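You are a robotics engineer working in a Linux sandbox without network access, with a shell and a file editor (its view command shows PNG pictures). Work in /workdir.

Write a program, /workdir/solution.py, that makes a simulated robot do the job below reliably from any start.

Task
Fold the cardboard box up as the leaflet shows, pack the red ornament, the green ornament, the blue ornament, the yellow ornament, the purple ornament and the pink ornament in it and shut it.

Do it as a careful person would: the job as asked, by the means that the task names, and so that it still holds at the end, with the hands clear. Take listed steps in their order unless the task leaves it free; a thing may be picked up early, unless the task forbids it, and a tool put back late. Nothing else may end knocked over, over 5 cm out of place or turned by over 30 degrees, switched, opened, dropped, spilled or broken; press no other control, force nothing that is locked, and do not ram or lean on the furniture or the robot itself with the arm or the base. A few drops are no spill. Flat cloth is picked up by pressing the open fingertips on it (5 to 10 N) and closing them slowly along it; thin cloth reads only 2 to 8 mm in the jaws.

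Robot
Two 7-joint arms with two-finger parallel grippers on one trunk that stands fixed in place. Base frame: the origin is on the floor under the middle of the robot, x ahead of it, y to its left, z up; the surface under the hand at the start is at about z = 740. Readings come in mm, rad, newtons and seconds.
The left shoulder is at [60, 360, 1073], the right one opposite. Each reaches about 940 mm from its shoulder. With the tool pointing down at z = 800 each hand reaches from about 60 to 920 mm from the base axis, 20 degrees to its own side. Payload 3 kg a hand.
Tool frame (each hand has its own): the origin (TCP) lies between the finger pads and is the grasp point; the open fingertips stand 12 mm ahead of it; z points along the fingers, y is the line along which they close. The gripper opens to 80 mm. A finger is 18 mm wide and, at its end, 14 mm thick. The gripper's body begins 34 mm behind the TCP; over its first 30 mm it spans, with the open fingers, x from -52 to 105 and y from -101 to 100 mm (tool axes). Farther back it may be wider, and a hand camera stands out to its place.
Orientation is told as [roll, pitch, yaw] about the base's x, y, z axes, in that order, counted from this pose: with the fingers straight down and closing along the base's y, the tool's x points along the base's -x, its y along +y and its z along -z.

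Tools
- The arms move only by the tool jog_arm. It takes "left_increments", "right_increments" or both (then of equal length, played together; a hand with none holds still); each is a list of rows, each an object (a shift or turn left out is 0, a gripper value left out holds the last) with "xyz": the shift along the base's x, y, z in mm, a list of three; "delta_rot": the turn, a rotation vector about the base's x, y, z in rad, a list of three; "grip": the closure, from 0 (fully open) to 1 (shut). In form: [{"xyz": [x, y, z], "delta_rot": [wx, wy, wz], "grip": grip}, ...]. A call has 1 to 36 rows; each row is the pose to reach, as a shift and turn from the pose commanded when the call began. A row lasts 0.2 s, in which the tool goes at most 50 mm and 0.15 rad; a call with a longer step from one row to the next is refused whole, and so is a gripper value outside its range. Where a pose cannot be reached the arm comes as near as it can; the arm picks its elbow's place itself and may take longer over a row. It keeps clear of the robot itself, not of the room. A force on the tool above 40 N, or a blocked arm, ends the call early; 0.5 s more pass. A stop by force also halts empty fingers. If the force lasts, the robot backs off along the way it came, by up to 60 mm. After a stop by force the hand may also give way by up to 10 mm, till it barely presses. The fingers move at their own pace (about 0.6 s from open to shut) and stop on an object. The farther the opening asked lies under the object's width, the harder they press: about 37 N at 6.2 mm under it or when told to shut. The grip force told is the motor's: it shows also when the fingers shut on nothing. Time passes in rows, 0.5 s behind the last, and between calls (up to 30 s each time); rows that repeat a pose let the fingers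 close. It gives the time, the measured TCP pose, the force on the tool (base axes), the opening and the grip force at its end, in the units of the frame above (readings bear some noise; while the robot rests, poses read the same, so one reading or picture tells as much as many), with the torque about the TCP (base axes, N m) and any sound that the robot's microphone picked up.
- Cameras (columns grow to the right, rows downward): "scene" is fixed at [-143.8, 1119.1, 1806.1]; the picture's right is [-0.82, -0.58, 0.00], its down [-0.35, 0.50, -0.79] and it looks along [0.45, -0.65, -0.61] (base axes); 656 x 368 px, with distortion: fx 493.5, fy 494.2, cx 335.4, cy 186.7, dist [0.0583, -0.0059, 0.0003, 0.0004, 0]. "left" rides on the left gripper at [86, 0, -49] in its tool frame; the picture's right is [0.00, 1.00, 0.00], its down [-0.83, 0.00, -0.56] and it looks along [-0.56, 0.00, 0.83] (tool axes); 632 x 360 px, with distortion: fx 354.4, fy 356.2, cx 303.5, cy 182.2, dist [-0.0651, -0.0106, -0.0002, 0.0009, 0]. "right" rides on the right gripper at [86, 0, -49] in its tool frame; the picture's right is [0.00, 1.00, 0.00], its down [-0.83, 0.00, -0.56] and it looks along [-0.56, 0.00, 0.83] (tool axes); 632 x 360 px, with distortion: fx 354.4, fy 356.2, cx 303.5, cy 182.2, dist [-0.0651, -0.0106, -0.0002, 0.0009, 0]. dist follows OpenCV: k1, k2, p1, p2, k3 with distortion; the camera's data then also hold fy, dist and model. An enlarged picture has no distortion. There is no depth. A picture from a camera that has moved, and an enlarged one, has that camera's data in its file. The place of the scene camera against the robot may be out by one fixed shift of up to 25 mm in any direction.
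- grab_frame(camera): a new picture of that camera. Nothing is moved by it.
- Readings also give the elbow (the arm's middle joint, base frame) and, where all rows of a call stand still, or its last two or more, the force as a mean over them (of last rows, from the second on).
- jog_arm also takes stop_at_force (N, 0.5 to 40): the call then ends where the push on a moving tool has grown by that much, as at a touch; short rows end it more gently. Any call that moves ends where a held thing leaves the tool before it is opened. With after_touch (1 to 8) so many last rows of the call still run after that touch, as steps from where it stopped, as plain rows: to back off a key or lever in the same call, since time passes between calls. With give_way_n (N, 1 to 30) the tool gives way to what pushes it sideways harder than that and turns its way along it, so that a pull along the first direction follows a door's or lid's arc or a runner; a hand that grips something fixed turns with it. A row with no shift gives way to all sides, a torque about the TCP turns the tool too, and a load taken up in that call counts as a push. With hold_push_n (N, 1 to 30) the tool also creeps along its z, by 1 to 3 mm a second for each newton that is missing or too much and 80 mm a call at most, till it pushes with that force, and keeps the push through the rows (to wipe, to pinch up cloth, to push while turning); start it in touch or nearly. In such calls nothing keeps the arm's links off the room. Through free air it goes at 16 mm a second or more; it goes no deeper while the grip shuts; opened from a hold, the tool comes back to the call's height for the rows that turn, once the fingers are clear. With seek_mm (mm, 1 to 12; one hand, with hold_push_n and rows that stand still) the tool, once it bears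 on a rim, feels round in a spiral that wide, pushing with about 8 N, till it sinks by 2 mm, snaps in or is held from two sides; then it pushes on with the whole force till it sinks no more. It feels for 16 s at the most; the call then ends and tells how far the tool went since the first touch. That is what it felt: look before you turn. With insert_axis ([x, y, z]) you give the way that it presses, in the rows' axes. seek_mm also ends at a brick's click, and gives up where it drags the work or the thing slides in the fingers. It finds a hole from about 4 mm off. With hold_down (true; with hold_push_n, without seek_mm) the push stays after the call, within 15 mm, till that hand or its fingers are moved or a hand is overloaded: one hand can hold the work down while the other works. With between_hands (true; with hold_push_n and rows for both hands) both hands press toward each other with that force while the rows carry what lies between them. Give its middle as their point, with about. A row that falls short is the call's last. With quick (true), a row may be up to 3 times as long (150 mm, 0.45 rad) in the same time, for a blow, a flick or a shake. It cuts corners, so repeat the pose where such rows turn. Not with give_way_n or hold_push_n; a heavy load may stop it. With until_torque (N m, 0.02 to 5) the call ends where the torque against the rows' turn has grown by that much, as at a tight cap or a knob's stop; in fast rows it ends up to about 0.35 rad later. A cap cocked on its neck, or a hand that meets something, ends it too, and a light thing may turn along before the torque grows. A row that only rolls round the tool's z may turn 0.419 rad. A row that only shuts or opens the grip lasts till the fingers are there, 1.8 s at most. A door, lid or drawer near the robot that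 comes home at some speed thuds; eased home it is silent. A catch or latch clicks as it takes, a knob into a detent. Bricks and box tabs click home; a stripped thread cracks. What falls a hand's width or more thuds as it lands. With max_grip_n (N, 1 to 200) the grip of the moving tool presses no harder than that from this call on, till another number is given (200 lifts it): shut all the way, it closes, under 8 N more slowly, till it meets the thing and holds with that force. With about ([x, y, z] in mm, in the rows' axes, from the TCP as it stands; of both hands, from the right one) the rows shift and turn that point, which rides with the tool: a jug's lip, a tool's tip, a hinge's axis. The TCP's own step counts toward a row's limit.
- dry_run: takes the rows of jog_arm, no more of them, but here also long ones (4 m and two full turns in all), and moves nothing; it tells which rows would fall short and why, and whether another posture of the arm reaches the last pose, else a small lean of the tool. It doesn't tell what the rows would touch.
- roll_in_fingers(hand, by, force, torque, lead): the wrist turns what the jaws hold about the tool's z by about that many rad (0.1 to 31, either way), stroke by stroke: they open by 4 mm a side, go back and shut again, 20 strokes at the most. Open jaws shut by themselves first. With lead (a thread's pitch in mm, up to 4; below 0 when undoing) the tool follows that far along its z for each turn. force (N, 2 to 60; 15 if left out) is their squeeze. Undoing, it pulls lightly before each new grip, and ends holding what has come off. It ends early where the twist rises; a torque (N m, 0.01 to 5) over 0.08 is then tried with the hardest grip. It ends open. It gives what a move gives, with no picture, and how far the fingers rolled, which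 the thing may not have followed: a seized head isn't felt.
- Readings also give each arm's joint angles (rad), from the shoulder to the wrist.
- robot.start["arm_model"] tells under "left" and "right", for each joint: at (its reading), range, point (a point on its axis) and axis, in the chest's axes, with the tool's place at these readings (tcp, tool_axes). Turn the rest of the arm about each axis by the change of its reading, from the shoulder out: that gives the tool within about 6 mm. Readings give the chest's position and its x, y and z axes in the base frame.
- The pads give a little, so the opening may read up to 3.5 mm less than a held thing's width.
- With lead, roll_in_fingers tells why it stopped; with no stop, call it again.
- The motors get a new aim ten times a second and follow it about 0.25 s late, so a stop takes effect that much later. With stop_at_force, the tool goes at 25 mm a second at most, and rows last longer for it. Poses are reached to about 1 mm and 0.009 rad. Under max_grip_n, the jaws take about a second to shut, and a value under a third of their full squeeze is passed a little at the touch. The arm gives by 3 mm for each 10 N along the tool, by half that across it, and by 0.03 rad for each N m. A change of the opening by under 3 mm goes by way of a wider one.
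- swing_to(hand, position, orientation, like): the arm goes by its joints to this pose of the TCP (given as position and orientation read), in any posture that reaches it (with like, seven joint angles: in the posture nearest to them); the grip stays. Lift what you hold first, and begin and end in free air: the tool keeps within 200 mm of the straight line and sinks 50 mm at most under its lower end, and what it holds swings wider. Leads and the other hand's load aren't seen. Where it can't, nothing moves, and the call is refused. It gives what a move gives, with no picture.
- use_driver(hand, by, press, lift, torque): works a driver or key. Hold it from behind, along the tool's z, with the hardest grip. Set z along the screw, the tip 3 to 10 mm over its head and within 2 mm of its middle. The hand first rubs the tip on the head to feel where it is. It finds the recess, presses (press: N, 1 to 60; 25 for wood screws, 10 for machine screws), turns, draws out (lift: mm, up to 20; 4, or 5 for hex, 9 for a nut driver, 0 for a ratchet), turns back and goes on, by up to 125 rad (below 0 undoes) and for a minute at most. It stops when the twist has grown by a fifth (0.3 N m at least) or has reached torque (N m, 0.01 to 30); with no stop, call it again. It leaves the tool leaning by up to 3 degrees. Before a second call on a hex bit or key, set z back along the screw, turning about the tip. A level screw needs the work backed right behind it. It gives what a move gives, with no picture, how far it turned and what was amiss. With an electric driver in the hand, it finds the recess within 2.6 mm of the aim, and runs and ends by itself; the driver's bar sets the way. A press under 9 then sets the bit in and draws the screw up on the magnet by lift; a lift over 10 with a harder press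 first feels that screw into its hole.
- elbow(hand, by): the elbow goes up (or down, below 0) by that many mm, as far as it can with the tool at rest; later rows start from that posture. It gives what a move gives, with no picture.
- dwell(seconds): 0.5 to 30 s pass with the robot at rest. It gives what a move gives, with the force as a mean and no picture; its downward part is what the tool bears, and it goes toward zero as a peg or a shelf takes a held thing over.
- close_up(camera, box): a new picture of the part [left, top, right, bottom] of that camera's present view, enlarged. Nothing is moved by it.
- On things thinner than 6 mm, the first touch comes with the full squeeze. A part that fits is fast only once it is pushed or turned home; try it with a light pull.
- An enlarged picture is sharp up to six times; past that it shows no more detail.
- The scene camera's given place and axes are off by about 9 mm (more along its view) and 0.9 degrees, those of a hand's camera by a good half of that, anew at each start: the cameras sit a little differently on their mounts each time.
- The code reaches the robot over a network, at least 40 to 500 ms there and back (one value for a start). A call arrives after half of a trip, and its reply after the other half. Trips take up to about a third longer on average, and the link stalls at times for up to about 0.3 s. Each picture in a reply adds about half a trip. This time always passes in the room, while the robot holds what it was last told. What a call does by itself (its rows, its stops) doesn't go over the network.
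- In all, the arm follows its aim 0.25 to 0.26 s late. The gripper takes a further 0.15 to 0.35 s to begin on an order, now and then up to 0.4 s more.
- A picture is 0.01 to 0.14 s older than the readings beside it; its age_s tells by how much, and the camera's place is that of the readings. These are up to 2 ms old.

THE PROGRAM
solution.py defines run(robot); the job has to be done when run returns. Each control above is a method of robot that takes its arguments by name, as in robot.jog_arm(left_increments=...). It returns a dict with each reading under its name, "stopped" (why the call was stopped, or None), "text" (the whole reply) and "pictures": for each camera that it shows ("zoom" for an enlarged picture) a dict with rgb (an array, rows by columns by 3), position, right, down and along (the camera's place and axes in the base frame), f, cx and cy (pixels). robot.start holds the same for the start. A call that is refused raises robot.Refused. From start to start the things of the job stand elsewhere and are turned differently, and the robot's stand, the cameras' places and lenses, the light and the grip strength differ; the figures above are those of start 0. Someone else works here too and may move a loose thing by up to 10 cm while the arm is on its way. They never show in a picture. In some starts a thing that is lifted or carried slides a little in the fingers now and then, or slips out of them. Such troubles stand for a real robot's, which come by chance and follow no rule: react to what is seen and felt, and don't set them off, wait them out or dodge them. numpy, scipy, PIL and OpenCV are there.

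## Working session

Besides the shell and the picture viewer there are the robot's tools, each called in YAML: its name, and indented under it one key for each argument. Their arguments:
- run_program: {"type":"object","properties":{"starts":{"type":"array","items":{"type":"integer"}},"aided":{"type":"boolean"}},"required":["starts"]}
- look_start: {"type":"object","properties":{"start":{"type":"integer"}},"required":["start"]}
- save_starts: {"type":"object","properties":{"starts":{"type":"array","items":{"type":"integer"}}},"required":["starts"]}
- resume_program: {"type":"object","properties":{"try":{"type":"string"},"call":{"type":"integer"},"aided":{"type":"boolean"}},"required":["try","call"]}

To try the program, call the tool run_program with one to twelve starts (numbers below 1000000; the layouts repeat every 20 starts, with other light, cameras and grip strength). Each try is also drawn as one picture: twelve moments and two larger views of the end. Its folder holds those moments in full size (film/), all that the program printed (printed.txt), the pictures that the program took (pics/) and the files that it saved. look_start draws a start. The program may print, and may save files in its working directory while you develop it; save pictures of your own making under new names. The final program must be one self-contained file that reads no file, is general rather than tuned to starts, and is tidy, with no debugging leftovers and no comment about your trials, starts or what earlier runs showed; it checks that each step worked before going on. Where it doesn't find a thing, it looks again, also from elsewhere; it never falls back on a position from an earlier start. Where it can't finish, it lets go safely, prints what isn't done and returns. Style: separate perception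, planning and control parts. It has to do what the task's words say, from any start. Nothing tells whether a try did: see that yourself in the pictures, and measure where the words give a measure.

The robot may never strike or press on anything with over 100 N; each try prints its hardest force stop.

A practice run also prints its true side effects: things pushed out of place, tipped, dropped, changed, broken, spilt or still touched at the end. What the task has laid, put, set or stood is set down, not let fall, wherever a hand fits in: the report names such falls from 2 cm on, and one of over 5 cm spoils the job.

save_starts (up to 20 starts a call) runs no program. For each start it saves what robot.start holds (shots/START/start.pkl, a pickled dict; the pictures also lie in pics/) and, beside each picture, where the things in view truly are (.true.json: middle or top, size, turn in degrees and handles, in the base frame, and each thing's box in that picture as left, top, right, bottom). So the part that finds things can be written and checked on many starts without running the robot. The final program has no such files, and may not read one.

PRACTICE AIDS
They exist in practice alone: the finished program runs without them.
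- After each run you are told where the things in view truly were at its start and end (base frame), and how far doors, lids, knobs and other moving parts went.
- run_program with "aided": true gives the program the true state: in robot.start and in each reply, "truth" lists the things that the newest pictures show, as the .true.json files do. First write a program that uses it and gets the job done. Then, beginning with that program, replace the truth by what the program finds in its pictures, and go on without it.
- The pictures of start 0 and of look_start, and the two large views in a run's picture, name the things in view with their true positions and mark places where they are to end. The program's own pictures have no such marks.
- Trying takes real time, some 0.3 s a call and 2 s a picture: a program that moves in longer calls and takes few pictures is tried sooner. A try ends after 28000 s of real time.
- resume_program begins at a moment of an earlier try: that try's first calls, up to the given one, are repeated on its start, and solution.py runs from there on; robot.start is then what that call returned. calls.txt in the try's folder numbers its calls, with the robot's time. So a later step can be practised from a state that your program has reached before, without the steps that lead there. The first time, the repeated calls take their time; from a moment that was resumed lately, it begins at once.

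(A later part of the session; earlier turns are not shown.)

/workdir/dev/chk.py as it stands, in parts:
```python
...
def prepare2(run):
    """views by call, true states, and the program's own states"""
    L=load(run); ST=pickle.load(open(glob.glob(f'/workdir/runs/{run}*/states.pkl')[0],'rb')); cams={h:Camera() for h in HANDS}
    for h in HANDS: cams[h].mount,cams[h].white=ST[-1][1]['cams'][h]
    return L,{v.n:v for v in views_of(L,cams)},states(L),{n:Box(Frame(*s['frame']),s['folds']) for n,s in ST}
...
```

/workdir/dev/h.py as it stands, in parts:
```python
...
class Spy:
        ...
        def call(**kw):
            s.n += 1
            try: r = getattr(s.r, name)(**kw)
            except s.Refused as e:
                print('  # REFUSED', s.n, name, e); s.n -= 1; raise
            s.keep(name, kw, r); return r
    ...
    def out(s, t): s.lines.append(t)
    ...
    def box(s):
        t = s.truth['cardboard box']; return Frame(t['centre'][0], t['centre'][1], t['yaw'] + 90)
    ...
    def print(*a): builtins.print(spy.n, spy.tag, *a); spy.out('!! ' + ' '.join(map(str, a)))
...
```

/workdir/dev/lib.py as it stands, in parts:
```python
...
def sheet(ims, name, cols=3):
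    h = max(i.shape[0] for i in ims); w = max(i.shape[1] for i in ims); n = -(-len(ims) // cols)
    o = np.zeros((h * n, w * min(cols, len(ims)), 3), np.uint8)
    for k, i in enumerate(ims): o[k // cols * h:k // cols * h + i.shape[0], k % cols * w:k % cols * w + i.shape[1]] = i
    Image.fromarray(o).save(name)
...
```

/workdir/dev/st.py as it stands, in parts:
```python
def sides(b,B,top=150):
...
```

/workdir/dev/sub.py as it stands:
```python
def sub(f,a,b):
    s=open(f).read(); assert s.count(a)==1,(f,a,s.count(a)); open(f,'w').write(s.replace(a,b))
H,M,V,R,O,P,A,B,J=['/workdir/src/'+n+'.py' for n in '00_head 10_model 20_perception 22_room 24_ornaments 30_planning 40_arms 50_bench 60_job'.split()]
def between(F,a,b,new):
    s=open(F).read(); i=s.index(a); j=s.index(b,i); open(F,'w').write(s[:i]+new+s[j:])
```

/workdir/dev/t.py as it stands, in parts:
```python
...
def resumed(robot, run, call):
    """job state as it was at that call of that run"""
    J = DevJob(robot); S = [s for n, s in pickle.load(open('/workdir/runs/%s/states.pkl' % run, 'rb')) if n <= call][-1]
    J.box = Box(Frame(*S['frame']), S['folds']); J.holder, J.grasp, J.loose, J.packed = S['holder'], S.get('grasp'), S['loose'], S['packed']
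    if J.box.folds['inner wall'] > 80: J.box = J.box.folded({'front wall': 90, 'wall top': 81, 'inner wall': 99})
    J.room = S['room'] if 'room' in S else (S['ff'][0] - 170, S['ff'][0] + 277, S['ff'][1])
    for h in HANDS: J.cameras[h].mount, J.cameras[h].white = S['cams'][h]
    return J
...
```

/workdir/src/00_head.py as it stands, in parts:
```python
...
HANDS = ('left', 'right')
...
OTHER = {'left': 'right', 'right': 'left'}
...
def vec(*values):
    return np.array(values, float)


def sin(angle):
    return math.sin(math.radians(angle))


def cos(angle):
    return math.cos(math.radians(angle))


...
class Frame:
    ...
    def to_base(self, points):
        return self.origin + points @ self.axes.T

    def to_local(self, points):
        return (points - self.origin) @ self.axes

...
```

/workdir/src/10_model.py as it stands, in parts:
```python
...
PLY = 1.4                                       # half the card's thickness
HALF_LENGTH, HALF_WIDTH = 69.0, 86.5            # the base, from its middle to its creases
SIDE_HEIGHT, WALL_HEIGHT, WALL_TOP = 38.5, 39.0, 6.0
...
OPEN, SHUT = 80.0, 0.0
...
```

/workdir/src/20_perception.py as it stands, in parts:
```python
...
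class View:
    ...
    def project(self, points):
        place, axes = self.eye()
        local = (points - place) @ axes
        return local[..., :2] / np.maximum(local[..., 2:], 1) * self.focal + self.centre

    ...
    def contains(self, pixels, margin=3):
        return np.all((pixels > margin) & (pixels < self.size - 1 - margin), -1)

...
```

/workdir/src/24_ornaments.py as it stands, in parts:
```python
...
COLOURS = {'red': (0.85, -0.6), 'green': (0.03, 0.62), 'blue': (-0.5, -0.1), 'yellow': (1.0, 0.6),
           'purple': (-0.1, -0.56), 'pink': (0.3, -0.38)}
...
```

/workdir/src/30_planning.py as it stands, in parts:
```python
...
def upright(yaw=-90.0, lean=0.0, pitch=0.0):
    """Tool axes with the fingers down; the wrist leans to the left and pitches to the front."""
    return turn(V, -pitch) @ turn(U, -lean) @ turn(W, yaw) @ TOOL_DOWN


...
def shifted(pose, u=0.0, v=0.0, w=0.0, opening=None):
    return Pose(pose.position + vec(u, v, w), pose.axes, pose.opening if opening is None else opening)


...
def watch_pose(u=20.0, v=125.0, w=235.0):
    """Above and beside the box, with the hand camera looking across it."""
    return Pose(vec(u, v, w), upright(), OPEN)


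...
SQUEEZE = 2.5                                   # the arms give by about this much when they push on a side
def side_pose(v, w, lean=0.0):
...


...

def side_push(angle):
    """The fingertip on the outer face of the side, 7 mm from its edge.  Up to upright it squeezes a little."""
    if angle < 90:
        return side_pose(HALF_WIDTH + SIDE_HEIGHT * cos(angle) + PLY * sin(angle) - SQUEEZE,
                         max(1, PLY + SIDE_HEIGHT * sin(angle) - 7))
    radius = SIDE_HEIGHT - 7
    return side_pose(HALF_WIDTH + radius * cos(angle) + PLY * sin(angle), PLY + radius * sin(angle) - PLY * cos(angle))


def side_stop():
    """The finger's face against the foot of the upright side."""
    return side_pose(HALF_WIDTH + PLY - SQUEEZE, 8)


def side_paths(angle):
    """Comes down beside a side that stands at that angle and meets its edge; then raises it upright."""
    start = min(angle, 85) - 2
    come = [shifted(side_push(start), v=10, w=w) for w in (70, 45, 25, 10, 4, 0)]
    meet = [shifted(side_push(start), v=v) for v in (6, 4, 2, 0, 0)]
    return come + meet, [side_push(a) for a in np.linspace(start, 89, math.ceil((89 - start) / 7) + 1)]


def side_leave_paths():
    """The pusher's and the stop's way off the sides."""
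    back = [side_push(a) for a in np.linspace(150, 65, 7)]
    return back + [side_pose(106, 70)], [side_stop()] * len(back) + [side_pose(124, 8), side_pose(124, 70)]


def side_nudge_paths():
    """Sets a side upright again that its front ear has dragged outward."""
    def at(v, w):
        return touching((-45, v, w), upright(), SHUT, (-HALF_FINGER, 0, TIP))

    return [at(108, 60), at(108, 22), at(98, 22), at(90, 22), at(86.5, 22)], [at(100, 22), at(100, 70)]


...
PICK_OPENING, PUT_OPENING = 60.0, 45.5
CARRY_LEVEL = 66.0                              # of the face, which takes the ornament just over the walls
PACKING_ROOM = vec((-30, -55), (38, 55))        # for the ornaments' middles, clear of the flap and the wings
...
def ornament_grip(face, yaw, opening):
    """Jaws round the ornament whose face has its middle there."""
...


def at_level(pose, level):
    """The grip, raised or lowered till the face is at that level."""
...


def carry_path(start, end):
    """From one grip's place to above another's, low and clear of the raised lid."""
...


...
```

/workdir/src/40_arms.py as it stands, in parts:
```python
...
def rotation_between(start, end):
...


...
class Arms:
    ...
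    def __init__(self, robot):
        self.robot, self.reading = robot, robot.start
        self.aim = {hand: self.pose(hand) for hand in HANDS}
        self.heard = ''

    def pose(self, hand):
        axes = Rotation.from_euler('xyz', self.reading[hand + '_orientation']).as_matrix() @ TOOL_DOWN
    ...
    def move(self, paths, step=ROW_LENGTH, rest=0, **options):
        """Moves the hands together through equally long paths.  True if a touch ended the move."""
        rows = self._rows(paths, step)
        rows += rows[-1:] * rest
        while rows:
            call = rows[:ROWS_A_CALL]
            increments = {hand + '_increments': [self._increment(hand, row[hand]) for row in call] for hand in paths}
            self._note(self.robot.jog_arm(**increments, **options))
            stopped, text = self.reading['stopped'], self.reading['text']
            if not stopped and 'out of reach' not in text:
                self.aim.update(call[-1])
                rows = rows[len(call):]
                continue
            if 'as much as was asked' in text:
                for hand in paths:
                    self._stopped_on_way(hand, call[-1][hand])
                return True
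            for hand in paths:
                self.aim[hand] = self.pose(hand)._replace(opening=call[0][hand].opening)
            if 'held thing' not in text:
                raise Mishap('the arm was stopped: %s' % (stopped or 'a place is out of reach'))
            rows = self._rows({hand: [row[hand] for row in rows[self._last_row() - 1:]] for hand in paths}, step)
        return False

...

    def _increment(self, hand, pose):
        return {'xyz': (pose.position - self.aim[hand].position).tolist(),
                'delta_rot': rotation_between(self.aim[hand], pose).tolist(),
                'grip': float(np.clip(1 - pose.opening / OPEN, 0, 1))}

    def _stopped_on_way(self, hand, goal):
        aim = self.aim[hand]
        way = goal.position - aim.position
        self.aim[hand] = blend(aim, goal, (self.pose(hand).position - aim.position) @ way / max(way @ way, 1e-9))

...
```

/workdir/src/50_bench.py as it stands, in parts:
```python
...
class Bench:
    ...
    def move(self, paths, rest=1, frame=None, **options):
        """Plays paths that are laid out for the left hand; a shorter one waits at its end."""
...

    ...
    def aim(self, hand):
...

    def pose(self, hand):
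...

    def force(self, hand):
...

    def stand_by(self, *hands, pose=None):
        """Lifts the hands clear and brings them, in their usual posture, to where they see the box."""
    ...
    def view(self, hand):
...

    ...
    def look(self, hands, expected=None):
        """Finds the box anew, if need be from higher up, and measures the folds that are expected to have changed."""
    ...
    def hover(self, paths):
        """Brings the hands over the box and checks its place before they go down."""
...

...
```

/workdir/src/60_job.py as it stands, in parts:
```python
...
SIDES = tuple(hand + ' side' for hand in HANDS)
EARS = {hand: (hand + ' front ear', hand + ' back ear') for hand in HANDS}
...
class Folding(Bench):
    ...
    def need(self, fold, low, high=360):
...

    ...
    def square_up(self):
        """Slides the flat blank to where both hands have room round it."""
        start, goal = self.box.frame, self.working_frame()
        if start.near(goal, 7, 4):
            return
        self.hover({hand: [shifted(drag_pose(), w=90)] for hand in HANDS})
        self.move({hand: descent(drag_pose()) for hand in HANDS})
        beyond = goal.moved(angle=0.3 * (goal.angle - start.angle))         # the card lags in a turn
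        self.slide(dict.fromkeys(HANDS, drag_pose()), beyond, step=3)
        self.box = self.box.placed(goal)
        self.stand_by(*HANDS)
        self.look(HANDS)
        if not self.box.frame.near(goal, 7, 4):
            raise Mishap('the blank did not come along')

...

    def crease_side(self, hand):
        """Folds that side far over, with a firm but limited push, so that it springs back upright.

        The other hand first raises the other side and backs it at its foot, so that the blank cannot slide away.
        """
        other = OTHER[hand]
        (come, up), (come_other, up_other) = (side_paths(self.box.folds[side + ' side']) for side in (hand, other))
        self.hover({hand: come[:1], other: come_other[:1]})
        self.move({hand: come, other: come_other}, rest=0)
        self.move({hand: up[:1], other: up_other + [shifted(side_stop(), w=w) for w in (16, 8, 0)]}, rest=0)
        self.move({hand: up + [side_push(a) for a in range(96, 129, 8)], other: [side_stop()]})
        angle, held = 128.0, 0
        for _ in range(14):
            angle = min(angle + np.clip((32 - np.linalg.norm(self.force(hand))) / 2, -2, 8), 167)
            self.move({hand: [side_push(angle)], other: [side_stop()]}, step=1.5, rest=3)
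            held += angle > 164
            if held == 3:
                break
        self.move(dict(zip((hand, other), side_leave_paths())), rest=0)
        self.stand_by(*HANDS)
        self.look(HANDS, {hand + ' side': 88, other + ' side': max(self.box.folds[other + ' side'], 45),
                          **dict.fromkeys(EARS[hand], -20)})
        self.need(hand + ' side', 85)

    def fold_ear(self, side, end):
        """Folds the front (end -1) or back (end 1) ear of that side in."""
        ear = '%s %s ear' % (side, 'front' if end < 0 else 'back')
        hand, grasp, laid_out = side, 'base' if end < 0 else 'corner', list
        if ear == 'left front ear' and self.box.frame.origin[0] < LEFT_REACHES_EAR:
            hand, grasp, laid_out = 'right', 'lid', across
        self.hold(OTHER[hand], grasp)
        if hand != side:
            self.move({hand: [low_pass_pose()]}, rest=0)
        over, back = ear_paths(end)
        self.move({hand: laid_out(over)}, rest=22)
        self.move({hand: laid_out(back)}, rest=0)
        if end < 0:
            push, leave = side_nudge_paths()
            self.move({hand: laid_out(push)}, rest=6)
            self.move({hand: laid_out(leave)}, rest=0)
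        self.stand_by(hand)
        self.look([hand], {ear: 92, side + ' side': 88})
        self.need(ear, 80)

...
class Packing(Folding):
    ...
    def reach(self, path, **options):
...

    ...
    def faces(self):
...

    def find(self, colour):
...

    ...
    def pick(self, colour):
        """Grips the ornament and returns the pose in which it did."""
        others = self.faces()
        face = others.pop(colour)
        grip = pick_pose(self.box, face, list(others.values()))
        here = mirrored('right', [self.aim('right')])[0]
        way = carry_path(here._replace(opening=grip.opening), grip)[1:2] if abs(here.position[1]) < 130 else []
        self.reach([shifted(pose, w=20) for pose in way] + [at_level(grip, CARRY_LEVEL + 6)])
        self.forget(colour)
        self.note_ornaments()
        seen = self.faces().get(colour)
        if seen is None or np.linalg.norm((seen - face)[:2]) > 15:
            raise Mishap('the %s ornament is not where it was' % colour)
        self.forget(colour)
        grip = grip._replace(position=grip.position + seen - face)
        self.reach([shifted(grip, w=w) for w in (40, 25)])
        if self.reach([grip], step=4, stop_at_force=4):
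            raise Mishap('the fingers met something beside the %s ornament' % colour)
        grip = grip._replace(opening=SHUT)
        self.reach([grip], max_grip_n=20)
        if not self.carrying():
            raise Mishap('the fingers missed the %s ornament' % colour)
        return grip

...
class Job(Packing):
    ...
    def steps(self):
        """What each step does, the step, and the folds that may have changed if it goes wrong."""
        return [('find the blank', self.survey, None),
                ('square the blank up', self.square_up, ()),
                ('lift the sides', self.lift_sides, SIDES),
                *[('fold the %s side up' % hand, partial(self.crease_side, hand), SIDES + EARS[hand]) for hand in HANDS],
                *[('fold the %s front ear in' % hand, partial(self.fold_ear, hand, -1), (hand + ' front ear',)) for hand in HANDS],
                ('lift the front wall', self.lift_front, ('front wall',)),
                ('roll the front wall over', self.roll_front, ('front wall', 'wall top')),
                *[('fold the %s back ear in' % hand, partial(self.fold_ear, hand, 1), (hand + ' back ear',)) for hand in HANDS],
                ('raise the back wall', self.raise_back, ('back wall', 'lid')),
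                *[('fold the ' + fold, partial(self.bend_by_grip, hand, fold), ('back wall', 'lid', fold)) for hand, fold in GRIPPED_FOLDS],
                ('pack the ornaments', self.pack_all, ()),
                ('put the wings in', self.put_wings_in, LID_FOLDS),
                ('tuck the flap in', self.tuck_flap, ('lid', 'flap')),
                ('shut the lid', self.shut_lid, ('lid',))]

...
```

```bash
cd /workdir; cat > /tmp/e.py <<'E'
exec(open('/workdir/dev/sub.py').read())
between(P,'def side_push(angle):','def side_nudge_paths','''def side_push(angle):
    """The fingertip on the outer face of the side, 7 mm from its edge.  Up to upright it squeezes a little."""
    if angle < 90:
        return side_pose(HALF_WIDTH + SIDE_HEIGHT * cos(angle) + PLY * sin(angle) - SQUEEZE,
                         max(1, PLY + SIDE_HEIGHT * sin(angle) - 7), -8 * cos(angle))
    radius = SIDE_HEIGHT - 7
    return side_pose(HALF_WIDTH + radius * cos(angle) + PLY * sin(angle), PLY + radius * sin(angle) - PLY * cos(angle))


def side_approach(pose):
    """Comes down beside a side and moves in on it."""
    return [shifted(pose, v=10, w=w) for w in (70, 45, 25, 10, 4, 0)] + [shifted(pose, v=v) for v in (7, 5, 3, 1.5, 0)]


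def side_stop(angle):
    """Where a finger keeps the blank from sliding: at the edge of a low side, at the foot of a high one."""
    return side_push(angle - 2) if angle < 50 else side_pose(HALF_WIDTH + PLY - SQUEEZE, 5, -12)


def side_raise_path(angle):
    start = min(angle, 85) - 2
    return [side_push(a) for a in (*np.linspace(start, 89, math.ceil((89 - start) / 7) + 1), *range(96, 129, 8))]


def side_leave_paths(stop):
    """The pusher's and the stop's way off the sides."""
    back = [side_push(a) for a in np.linspace(150, 65, 7)]
    return back + [side_pose(106, 70)], [stop] * len(back) + [shifted(stop, v=10), shifted(stop, v=10, w=60)]


''')
between(J,'    def crease_side(self, hand):','    def fold_ear','''    def crease_side(self, hand):
        """Folds that side far over, with a firm but limited push, so that it springs back upright."""
        other = OTHER[hand]
        up, stop = side_raise_path(self.box.folds[hand + ' side']), side_stop(self.box.folds[other + ' side'])
        come = {hand: side_approach(up[0]), other: side_approach(stop)}
        self.hover({side: path[:1] for side, path in come.items()})
        self.move(come)
        self.move({hand: up, other: [stop]})
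        angle, held = 128.0, 0
        for _ in range(14):
            angle = min(angle + np.clip((32 - np.linalg.norm(self.force(hand))) / 2, -2, 8), 167)
            self.move({hand: [side_push(angle)], other: [stop]}, step=1.5, rest=3)
            held += angle > 164
            if held == 3:
                break
        self.move(dict(zip((hand, other), side_leave_paths(stop))), rest=0)
        self.stand_by(*HANDS)
        self.look(HANDS, {hand + ' side': 88, other + ' side': self.box.folds[other + ' side'], **dict.fromkeys(EARS[hand], -20)})
        self.need(hand + ' side', 85)

    def crease_sides(self):
        """The higher side goes first: a finger holds the better on the other's edge, the lower that is."""
        for hand in sorted(HANDS, key=lambda hand: -self.box.folds[hand + ' side']):
            if self.box.folds[hand + ' side'] < 85:
                self.crease_side(hand)

''')
sub(J,"""                *[('fold the %s side up' % hand, partial(self.crease_side, hand), SIDES + EARS[hand]) for hand in HANDS],""","""                ('fold the sides up', self.crease_sides, SIDES + EARS['left'] + EARS['right']),""")
sub(J,"beyond, step=3)","beyond, step=1.5)")
sub(A,"""        self.heard = ''

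""","""        self.halted = {}                        # the openings at which stops have left the jaws
        self.heard = ''

""")
sub(A,"""                self.aim[hand] = self.pose(hand)._replace(opening=call[0][hand].opening)
""","""                self.aim[hand] = self.pose(hand)._replace(opening=call[0][hand].opening)
                self.halted[hand] = self.pose(hand).opening
""")
between(A,"    def _increment","    def _stopped_on_way",'''    def _increment(self, hand, pose):
        row = {'xyz': (pose.position - self.aim[hand].position).tolist(),
               'delta_rot': rotation_between(self.aim[hand], pose).tolist()}
        if abs(pose.opening - self.halted.get(hand, math.inf)) > 3:     # for a smaller change they would open wide first
            self.halted.pop(hand, None)
            row['grip'] = float(np.clip(1 - pose.opening / OPEN, 0, 1))
        return row

''')
sub(P,"CARRY_LEVEL = 66.0 ","CARRY_LEVEL = 64.0 ")
sub(J,"step=4, stop_at_force=4):","step=4, stop_at_force=6):")
E
python3 /tmp/e.py; grep -n "== pack_all" -A2 runs/077_start22/dev.txt | cut -c1-100; grep -n "== pack_all" -B2 runs/077_start22/dev.txt | cut -c1-100
cat > dev/d4.py <<'E'
def main(robot):
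    J = resumed(robot, '077_start22', CALL)
    J.stand_by('left', pose=watch_pose(20, 180, 300))
    def report():
        T = J.spy.truth
        J.spy.out('%d ' % J.spy.n + ' '.join('%s %s t%s' % (c[:3], np.round(J.box.frame.to_local(vec(*T[c + ' ornament']['centre']))).astype(int), T[c + ' ornament'].get('tilt')) for c in COLOURS if c + ' ornament' in T))
    for colour, (u, v), moving in (('red', (-30, -96), 0), ('green', (-25, -80), 0), ('blue', (25, -72), 0), ('yellow', (10, -10), 1), ('purple', None, 0)):
        try:
            J.loose = {}; J.find(colour)
            if u is None: pass
            grip = J.pick(colour)
            end = ornament_grip(vec(u, v, 22), 0, SHUT) if colour != 'purple' else ornament_grip(J.faces()['pink'] + vec(-12, 24, 0), 0, SHUT)
            path = carry_path(grip, end)
            if moving:
                J.reach(path[:2]); J.reach([path[2]._replace(opening=60)], step=40)
            else:
                J.reach(path); J.reach([path[2]._replace(opening=60)])
            J.reach([at_level(end, 80)._replace(opening=60)]); J.view('right')
            J.stand_by('right', pose=watch_pose(0, 30, 200)); J.view('right'); J.view('left'); report()
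        except Trouble as e: J.spy.out(str(e))
    for u, v, w in ((0, 170, 200), (0, 300, 200), (0, 100, 130), (0, 0, 130), (0, 220, 130)):
        J.stand_by('right', pose=watch_pose(u, v, w)); J.view('right')
    report()
E
sed -i "s/('purple', None, 0)/('purple', (0, 0), 0)/; /if u is None/d" dev/d4.py
```

```text
58:== pack_all
59-263  511s look lr  found 0.91 err [0.6 0.2] -0.3
60-268 orn red [ 0.3  0.2 -0. ] gre [-0.1  0.5 -0. ] blu [-0.5  1.3 -0. ] yel [-0.6  0.8 -0. ] pur [
56-== bend_by_grip left flap
57-256  501s look l f 54/55? bw 43/0? l 1/3? found 0.88 err [ 0.2 -0.2] -0.4
58:== pack_all
```

```bash
cd /workdir; sed -i "s/CALL/263/" dev/d4.py; ./mk2 dev/t.py dev/d4.py; grep -n "^ *26[2-4]" runs/077_start22/calls.txt | cut -c1-120
```

```text
262:262 511.2 s grab_frame
263:263 511.7 s grab_frame
264:264 513.6 s jog_arm
```

resume_program:
  try: "077_start22"
  call: 263
  aided: true

```text
start 22: the program ran to its end; ended at 666 s after 97 calls; force stops 2, the hardest at 40 N; side effects: red ornament was let fall 4 cm into its place; green ornament was let fall 2 cm into its place; blue ornament was let fall 4 cm into its place; yellow ornament was let fall 3 cm into its place; purple ornament was let fall 4 cm into its place; picture: runs/078_start22/film.png
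truly, at the start (base frame, mm): cardboard box middle [386.0, 134.0, 741.0], turned -72.0 degrees; red ornament middle [334.0, -52.0, 754.0], turned -90.0 degrees; cardboard box inside top [388.0, 135.0, 743.0], turned -72.0 degrees; green ornament middle [334.0, -128.0, 754.0], turned -73.0 degrees; blue ornament middle [410.0, -52.0, 754.0], turned -56.0 degrees; yellow ornament middle [410.0, -128.0, 754.0], turned -39.0 degrees; purple ornament middle [486.0, -52.0, 754.0], turned -22.0 degrees; pink ornament middle [486.0, -128.0, 754.0], turned -5.0 degrees; folded red t-shirt middle [613.0, -272.0, 770.0], turned -89.0 degrees; cardboard box lid flap middle [625.0, 211.0, 741.0], turned to 0.0 degrees (shut 90.0, open 0.0); box leaflet middle [776.0, 75.0, 873.0], turned -94.0 degrees; blue t-shirt middle [377.0, -310.0, 766.0]; folded red t-shirt middle [607.0, -268.0, 750.0], turned -91.0 degrees; cardboard box lid middle [550.0, 187.0, 741.0], turned to 0.0 degrees (shut 90.0, open 0.0); grey tray middle [368.0, -310.0, 760.0], turned 90.0 degrees; drying board middle [410.0, -90.0, 743.0], turned -90.0 degrees
truly, at the end (base frame, mm): cardboard box middle [444.0, 146.0, 741.0], turned -90.0 degrees; red ornament middle [412.0, 2.0, 751.0], turned 133.0 degrees; cardboard box inside top [446.0, 146.0, 743.0], turned -90.0 degrees; green ornament middle [419.0, 75.0, 764.0], turned 177.0 degrees; blue ornament middle [470.0, 117.0, 751.0], turned 96.0 degrees; yellow ornament middle [450.0, 34.0, 748.0], turned -84.0 degrees; purple ornament middle [454.0, -61.0, 754.0], turned 111.0 degrees; pink ornament middle [486.0, -128.0, 754.0], turned -5.0 degrees; drying board middle [410.0, -90.0, 743.0], turned -90.0 degrees; cardboard box right side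 middle [444.0, 60.0, 761.0], turned to 91.5 degrees (shut 90.0, open 0.0); cardboard box right lid wing middle [581.0, 54.0, 823.0], turned to 51.6 degrees (shut 90.0, open 0.0); cardboard box right back ear middle [507.0, 82.0, 760.0], turned to 96.3 degrees (shut 90.0, open 0.0); cardboard box wall top middle [378.0, 146.0, 781.0], turned to 81.6 degrees (shut 90.0, open 0.0); cardboard box inner wall middle [382.0, 146.0, 762.0], turned to 97.2 degrees (shut 90.0, open 0.0); cardboard box front wall middle [375.0, 146.0, 761.0], turned to 89.3 degrees (shut 90.0, open 0.0); cardboard box back wall middle [528.0, 146.0, 755.0], turned to 43.9 degrees (shut 90.0, open 0.0)
truly, parts that move: cardboard box lid flap turns from 90 (shut) to 0 (open) degrees: 0 at the start, 0 to 105.8 on the way, 54.6 at the end; cardboard box lid turns from 90 (shut) to 0 (open) degrees: 0 at the start, 0 to 12.2 on the way, 0.5 at the end; cardboard box right side turns from 90 (shut) to 0 (open) degrees: 0 at the start, 0 to 159.2 on the way, 91.5 at the end; cardboard box right front ear turns from 90 (shut) to 0 (open) degrees: 0 at the start, -66.2 to 156.6 on the way, 89.5 at the end; cardboard box right back ear turns from 90 (shut) to 0 (open) degrees: 0 at the start, -66.6 to 165.1 on the way, 96.3 at the end; cardboard box left side turns from 90 (shut) to 0 (open) degrees: 0 at the start, -0.1 to 160.9 on the way, 90.8 at the end; cardboard box left back ear turns from 90 (shut) to 0 (open) degrees: 0 at the start, -73 to 162.8 on the way, 95.1 at the end; cardboard box left front ear turns from 90 (shut) to 0 (open) degrees: 0 at the start, -72.6 to 161.3 on the way, 89.5 at the end
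```

```bash
cd /workdir; tail -3 runs/078_start22/dev.txt | cut -c1-250; cat > /tmp/a.py <<'E'
exec(open('/workdir/dev/chk.py').read())
L,Vs,S,ST=prepare2('078_start22')
ns=sorted(Vs); print([(n,Vs[n].hand[0]) for n in ns])
sheet([np.uint8(np.clip(Vs[n].rgb*1.2,0,255)) for n in ns[-7:-5]+ns[-5:-1]],cols=2)
E
timeout 300 python3 /tmp/a.py
```

```text
 71 orn yel [-0.2  2.1 -0.9] pur [-0.3  0.8  0.1] pin [-1.5  1.8  2. ]
82 red [ -32 -144   11] t170 gre [-25 -71  24] t92 blu [ 26 -29  11] t180 yel [   6 -112    8] t0 pur [  11 -207   14] t180 pin [  43 -274   14] t0
97 red [ -32 -144   11] t170 gre [-25 -71  24] t92 blu [ 26 -29  11] t180 yel [   6 -112    8] t0 pur [  11 -207   14] t180 pin [  43 -274   14] t0Traceback (most recent call last):
  File "/tmp/a.py", line 2, in <module>
    L,Vs,S,ST=prepare2('078_start22')
              ~~~~~~~~^^^^^^^^^^^^^^^
  File "<string>", line 18, in prepare2
IndexError: list index out of range
```

View /workdir/m.png

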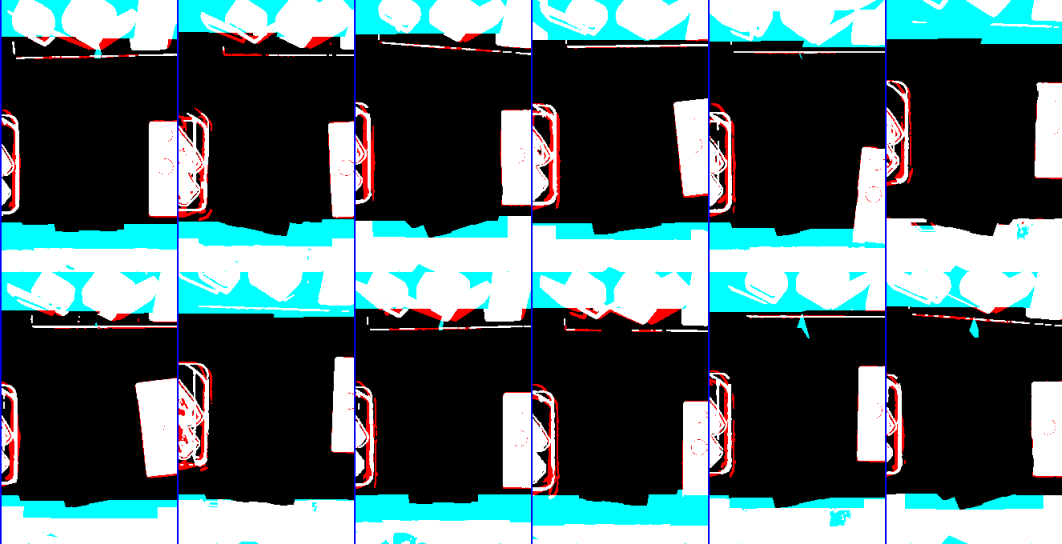

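```bash
cd /workdir; cp runs/077_start22/states.pkl runs/078_start22/states.pkl; timeout 300 python3 /tmp/a.py
```

```text
[(5, 'r'), (7, 'r'), (14, 'r'), (17, 'r'), (18, 'l'), (21, 'r'), (23, 'r'), (30, 'r'), (33, 'r'), (34, 'l'), (37, 'r'), (39, 'r'), (46, 'r'), (49, 'r'), (50, 'l'), (53, 'r'), (55, 'r'), (62, 'r'), (65, 'r'), (66, 'l'), (69, 'r'), (71, 'r'), (78, 'r'), (81, 'r'), (82, 'l'), (85, 'r'), (88, 'r'), (91, 'r'), (94, 'r'), (97, 'r')]
```

View /workdir/m.png

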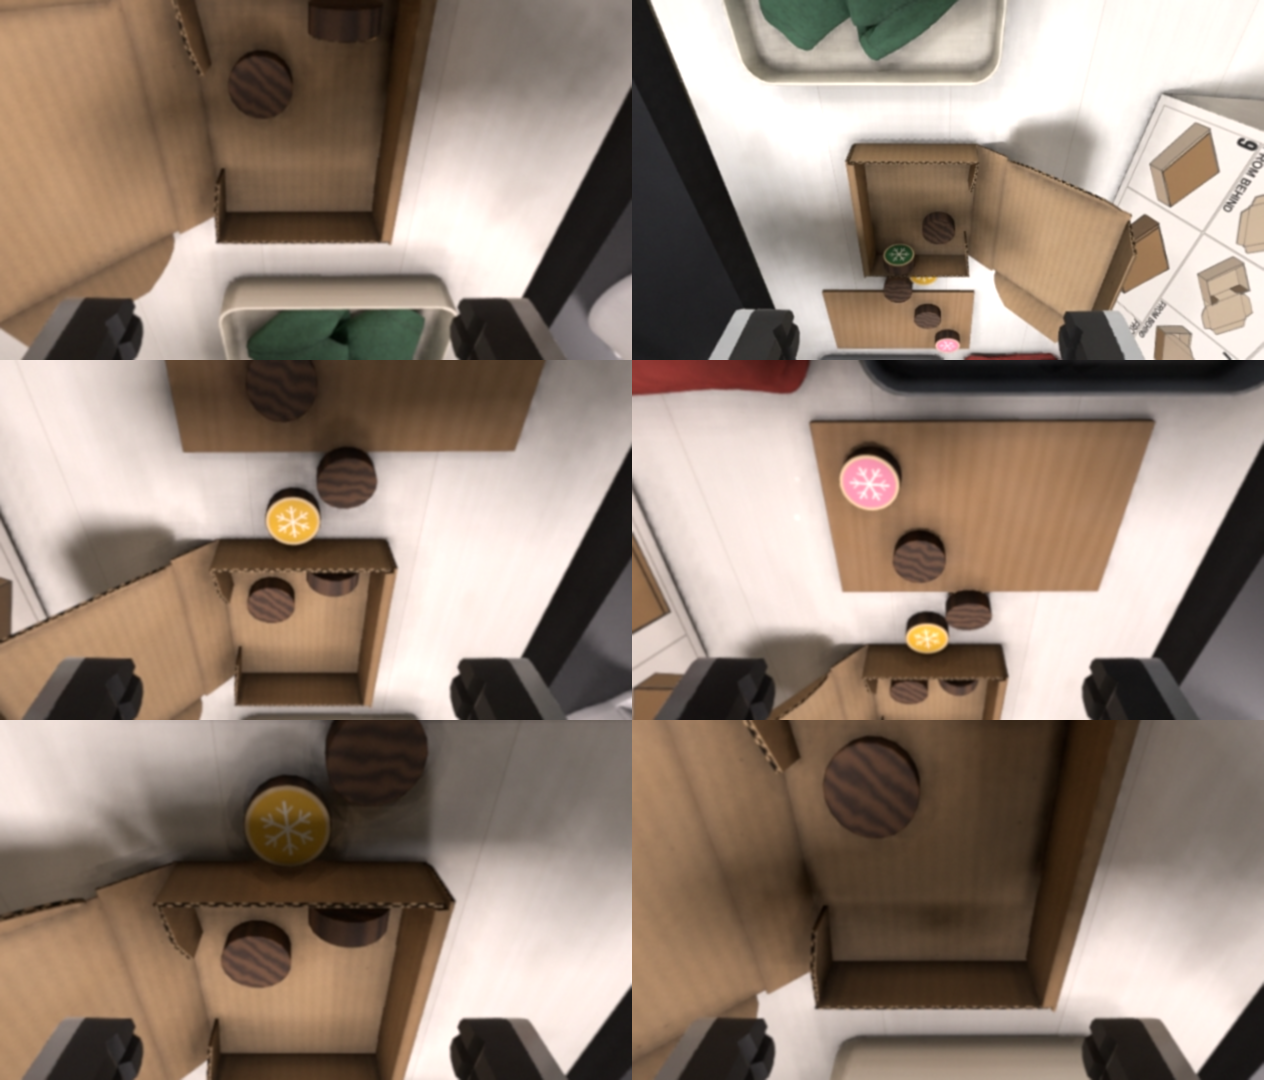

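```bash
cd /workdir; cat > /tmp/a.py <<'E'
exec(open('/workdir/dev/chk.py').read())
L,Vs,S,ST=prepare2('078_start22')
ims=[]
for n in (81,85,91,82):
    v=Vs[n]; g=v.chroma[...,1]
    close=cv2.morphologyEx(cv2.GaussianBlur(v.light,(0,0),1.5),cv2.MORPH_CLOSE,np.ones((101,101)))
    r=cv2.GaussianBlur(g,(0,0),2)
    ims+= [np.uint8(np.clip(v.tint*200,0,255)),np.uint8(np.clip(128+r*600,0,255)),np.uint8(np.clip((close-v.light)*200,0,255))]
    for k,t in v.truth.items():
        if 'ornament' in k and t['tilt']>80:
            p=v.project(vec(*t['centre'])+8*W)
            if v.contains(p,12):
                x,y=p.astype(int); print(n,k[:4],v.chroma[y-8:y+8,x-8:x+8].mean((0,1)),v.light[y-8:y+8,x-8:x+8].mean().round(2),end=' | ')
    for nm,q in (('floor',(10,40,3)),('board',(-60,-220,6)),('wall',(0,85,20))):
        p=v.project(S[n].frame.to_base(vec(*q)))
        if v.contains(p,12): x,y=p.astype(int); print(nm,v.chroma[y-3:y+3,x-8:x+8].mean((0,1)),v.light[y-3:y+3,x-8:x+8].mean().round(2),end=' | ')
    print()
sheet(ims,cols=3,scale=.6)
E
timeout 300 python3 /tmp/a.py
```

```text
81 gree [ 0.38 -0.07] 3.53 | 81 blue [ 0.4  -0.07] 3.7 | floor [0.39 0.06] 4.54 | wall [0.59 0.11] 3.78 | 
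85 red  [ 0.36 -0.07] 4.04 | 85 gree [ 0.46 -0.04] 3.68 | 85 blue [ 0.34 -0.09] 4.37 | 85 purp [ 0.37 -0.07] 3.54 | floor [0.38 0.06] 4.88 | wall [0.6 0.1] 3.95 | 
91 red  [ 0.4  -0.05] 3.43 | 91 gree [ 0.61 -0.06] 2.81 | 91 blue [ 0.35 -0.09] 4.27 | floor [0.38 0.06] 4.84 | 
82 red  [ 0.36 -0.07] 3.95 | 82 gree [0.2  0.37] 3.98 | 82 blue [ 0.4  -0.06] 3.77 | 82 purp [ 0.32 -0.07] 4.29 | floor [0.41 0.07] 4.59 | board [0.45 0.05] 4.72 | wall [0.49 0.09] 4.47 | 
```

View /workdir/m.png

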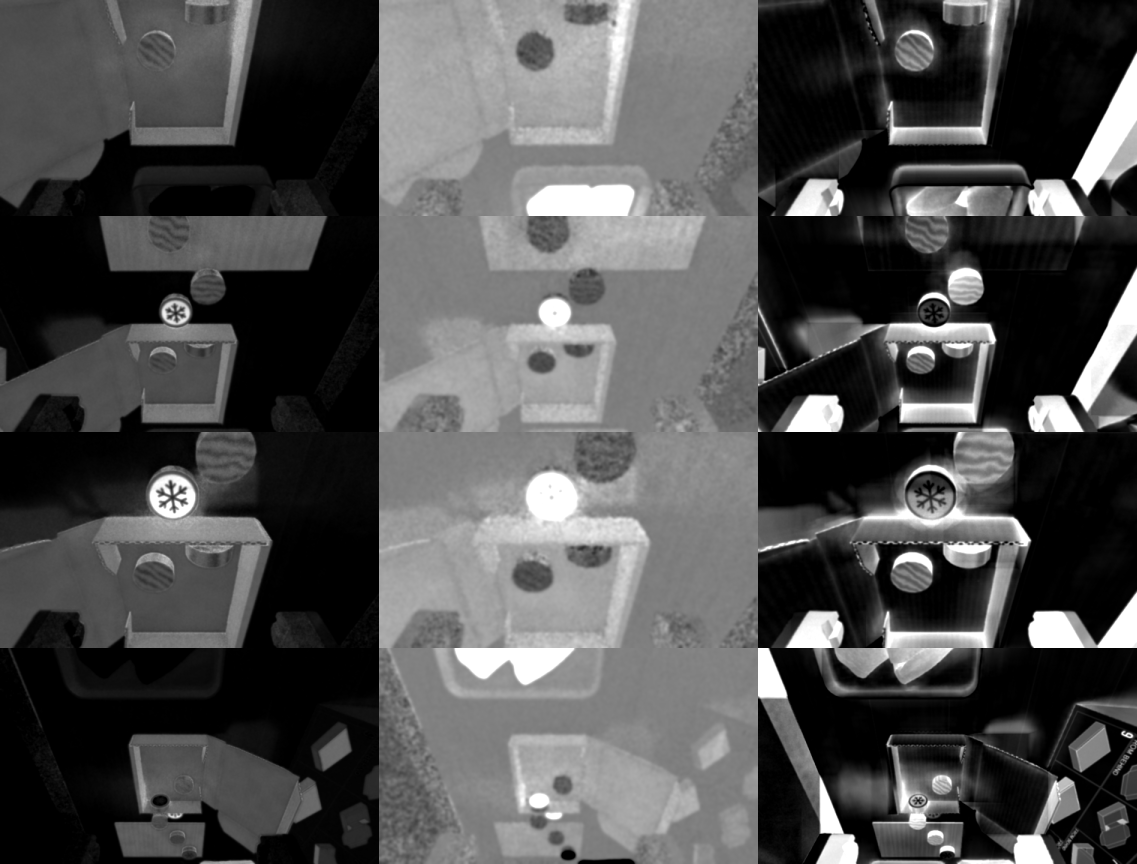

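```bash
cd /workdir; ls; wc -l src/*.py; cat mk2; ls runs | tail -5
```

```text
__pycache__
dev
m.png
m2.png
mk
mk2
ortho.py
pics
runs
shots
solution.py
src
src_bak_0750
src_bak_1215
src_bak_1335
start0
   97 src/00_head.py
  145 src/10_model.py
  243 src/20_perception.py
   44 src/22_room.py
   61 src/24_ornaments.py
  505 src/30_planning.py
  102 src/40_arms.py
  171 src/50_bench.py
  409 src/60_job.py
 1777 total
#!/bin/bash
# ./mk2            -> final solution.py ; ./mk2 dev/x.py -> dev build
cd /workdir
if [ $# = 0 ]; then cat src/[0-9]*.py > solution.py; else cat src/[0-9]*.py dev/h.py "$@" > solution.py; fi
python3 -m py_compile solution.py
077_start22
077_start25
077_start26
077_start28
078_start22
"out of reach" row ends the call early (cmd pose then wrong!). reach: wrist centre <=719 from shoulder (slack() in lib). Far layouts: drag box to table edge (x~520) after step 5, use LEFT hand for far ops
friction-only two-hand carry from a=44 fails (box slides, pivot slips). Next: right holds until a=103, left straddles lid corner (yaw -150), then right joins at right wing
051: body hit flap tip (must be <44 above fingertip). finger outer face probably tapers 14 -> 26 over 39 mm (packing pushed the walls)
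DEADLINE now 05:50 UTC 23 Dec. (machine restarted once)
067 (starts 0-4,6-8, full job, aided logging): false "box is not where it was" alarms (check_place), 40 N stops in lift_sides/crease; start 7 reached closing
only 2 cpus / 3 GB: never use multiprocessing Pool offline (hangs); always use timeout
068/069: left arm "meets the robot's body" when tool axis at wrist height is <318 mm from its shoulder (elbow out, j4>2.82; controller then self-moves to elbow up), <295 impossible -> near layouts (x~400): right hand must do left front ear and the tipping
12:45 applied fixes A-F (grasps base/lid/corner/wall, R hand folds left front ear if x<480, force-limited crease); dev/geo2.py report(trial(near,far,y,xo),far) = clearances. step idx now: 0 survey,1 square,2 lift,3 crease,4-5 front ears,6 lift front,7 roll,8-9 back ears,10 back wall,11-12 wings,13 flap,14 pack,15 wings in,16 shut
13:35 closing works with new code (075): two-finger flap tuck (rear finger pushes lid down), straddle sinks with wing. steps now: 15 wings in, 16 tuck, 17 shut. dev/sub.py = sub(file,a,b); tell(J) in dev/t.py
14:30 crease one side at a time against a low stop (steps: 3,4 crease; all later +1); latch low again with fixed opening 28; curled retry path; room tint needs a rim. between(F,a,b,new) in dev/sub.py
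```

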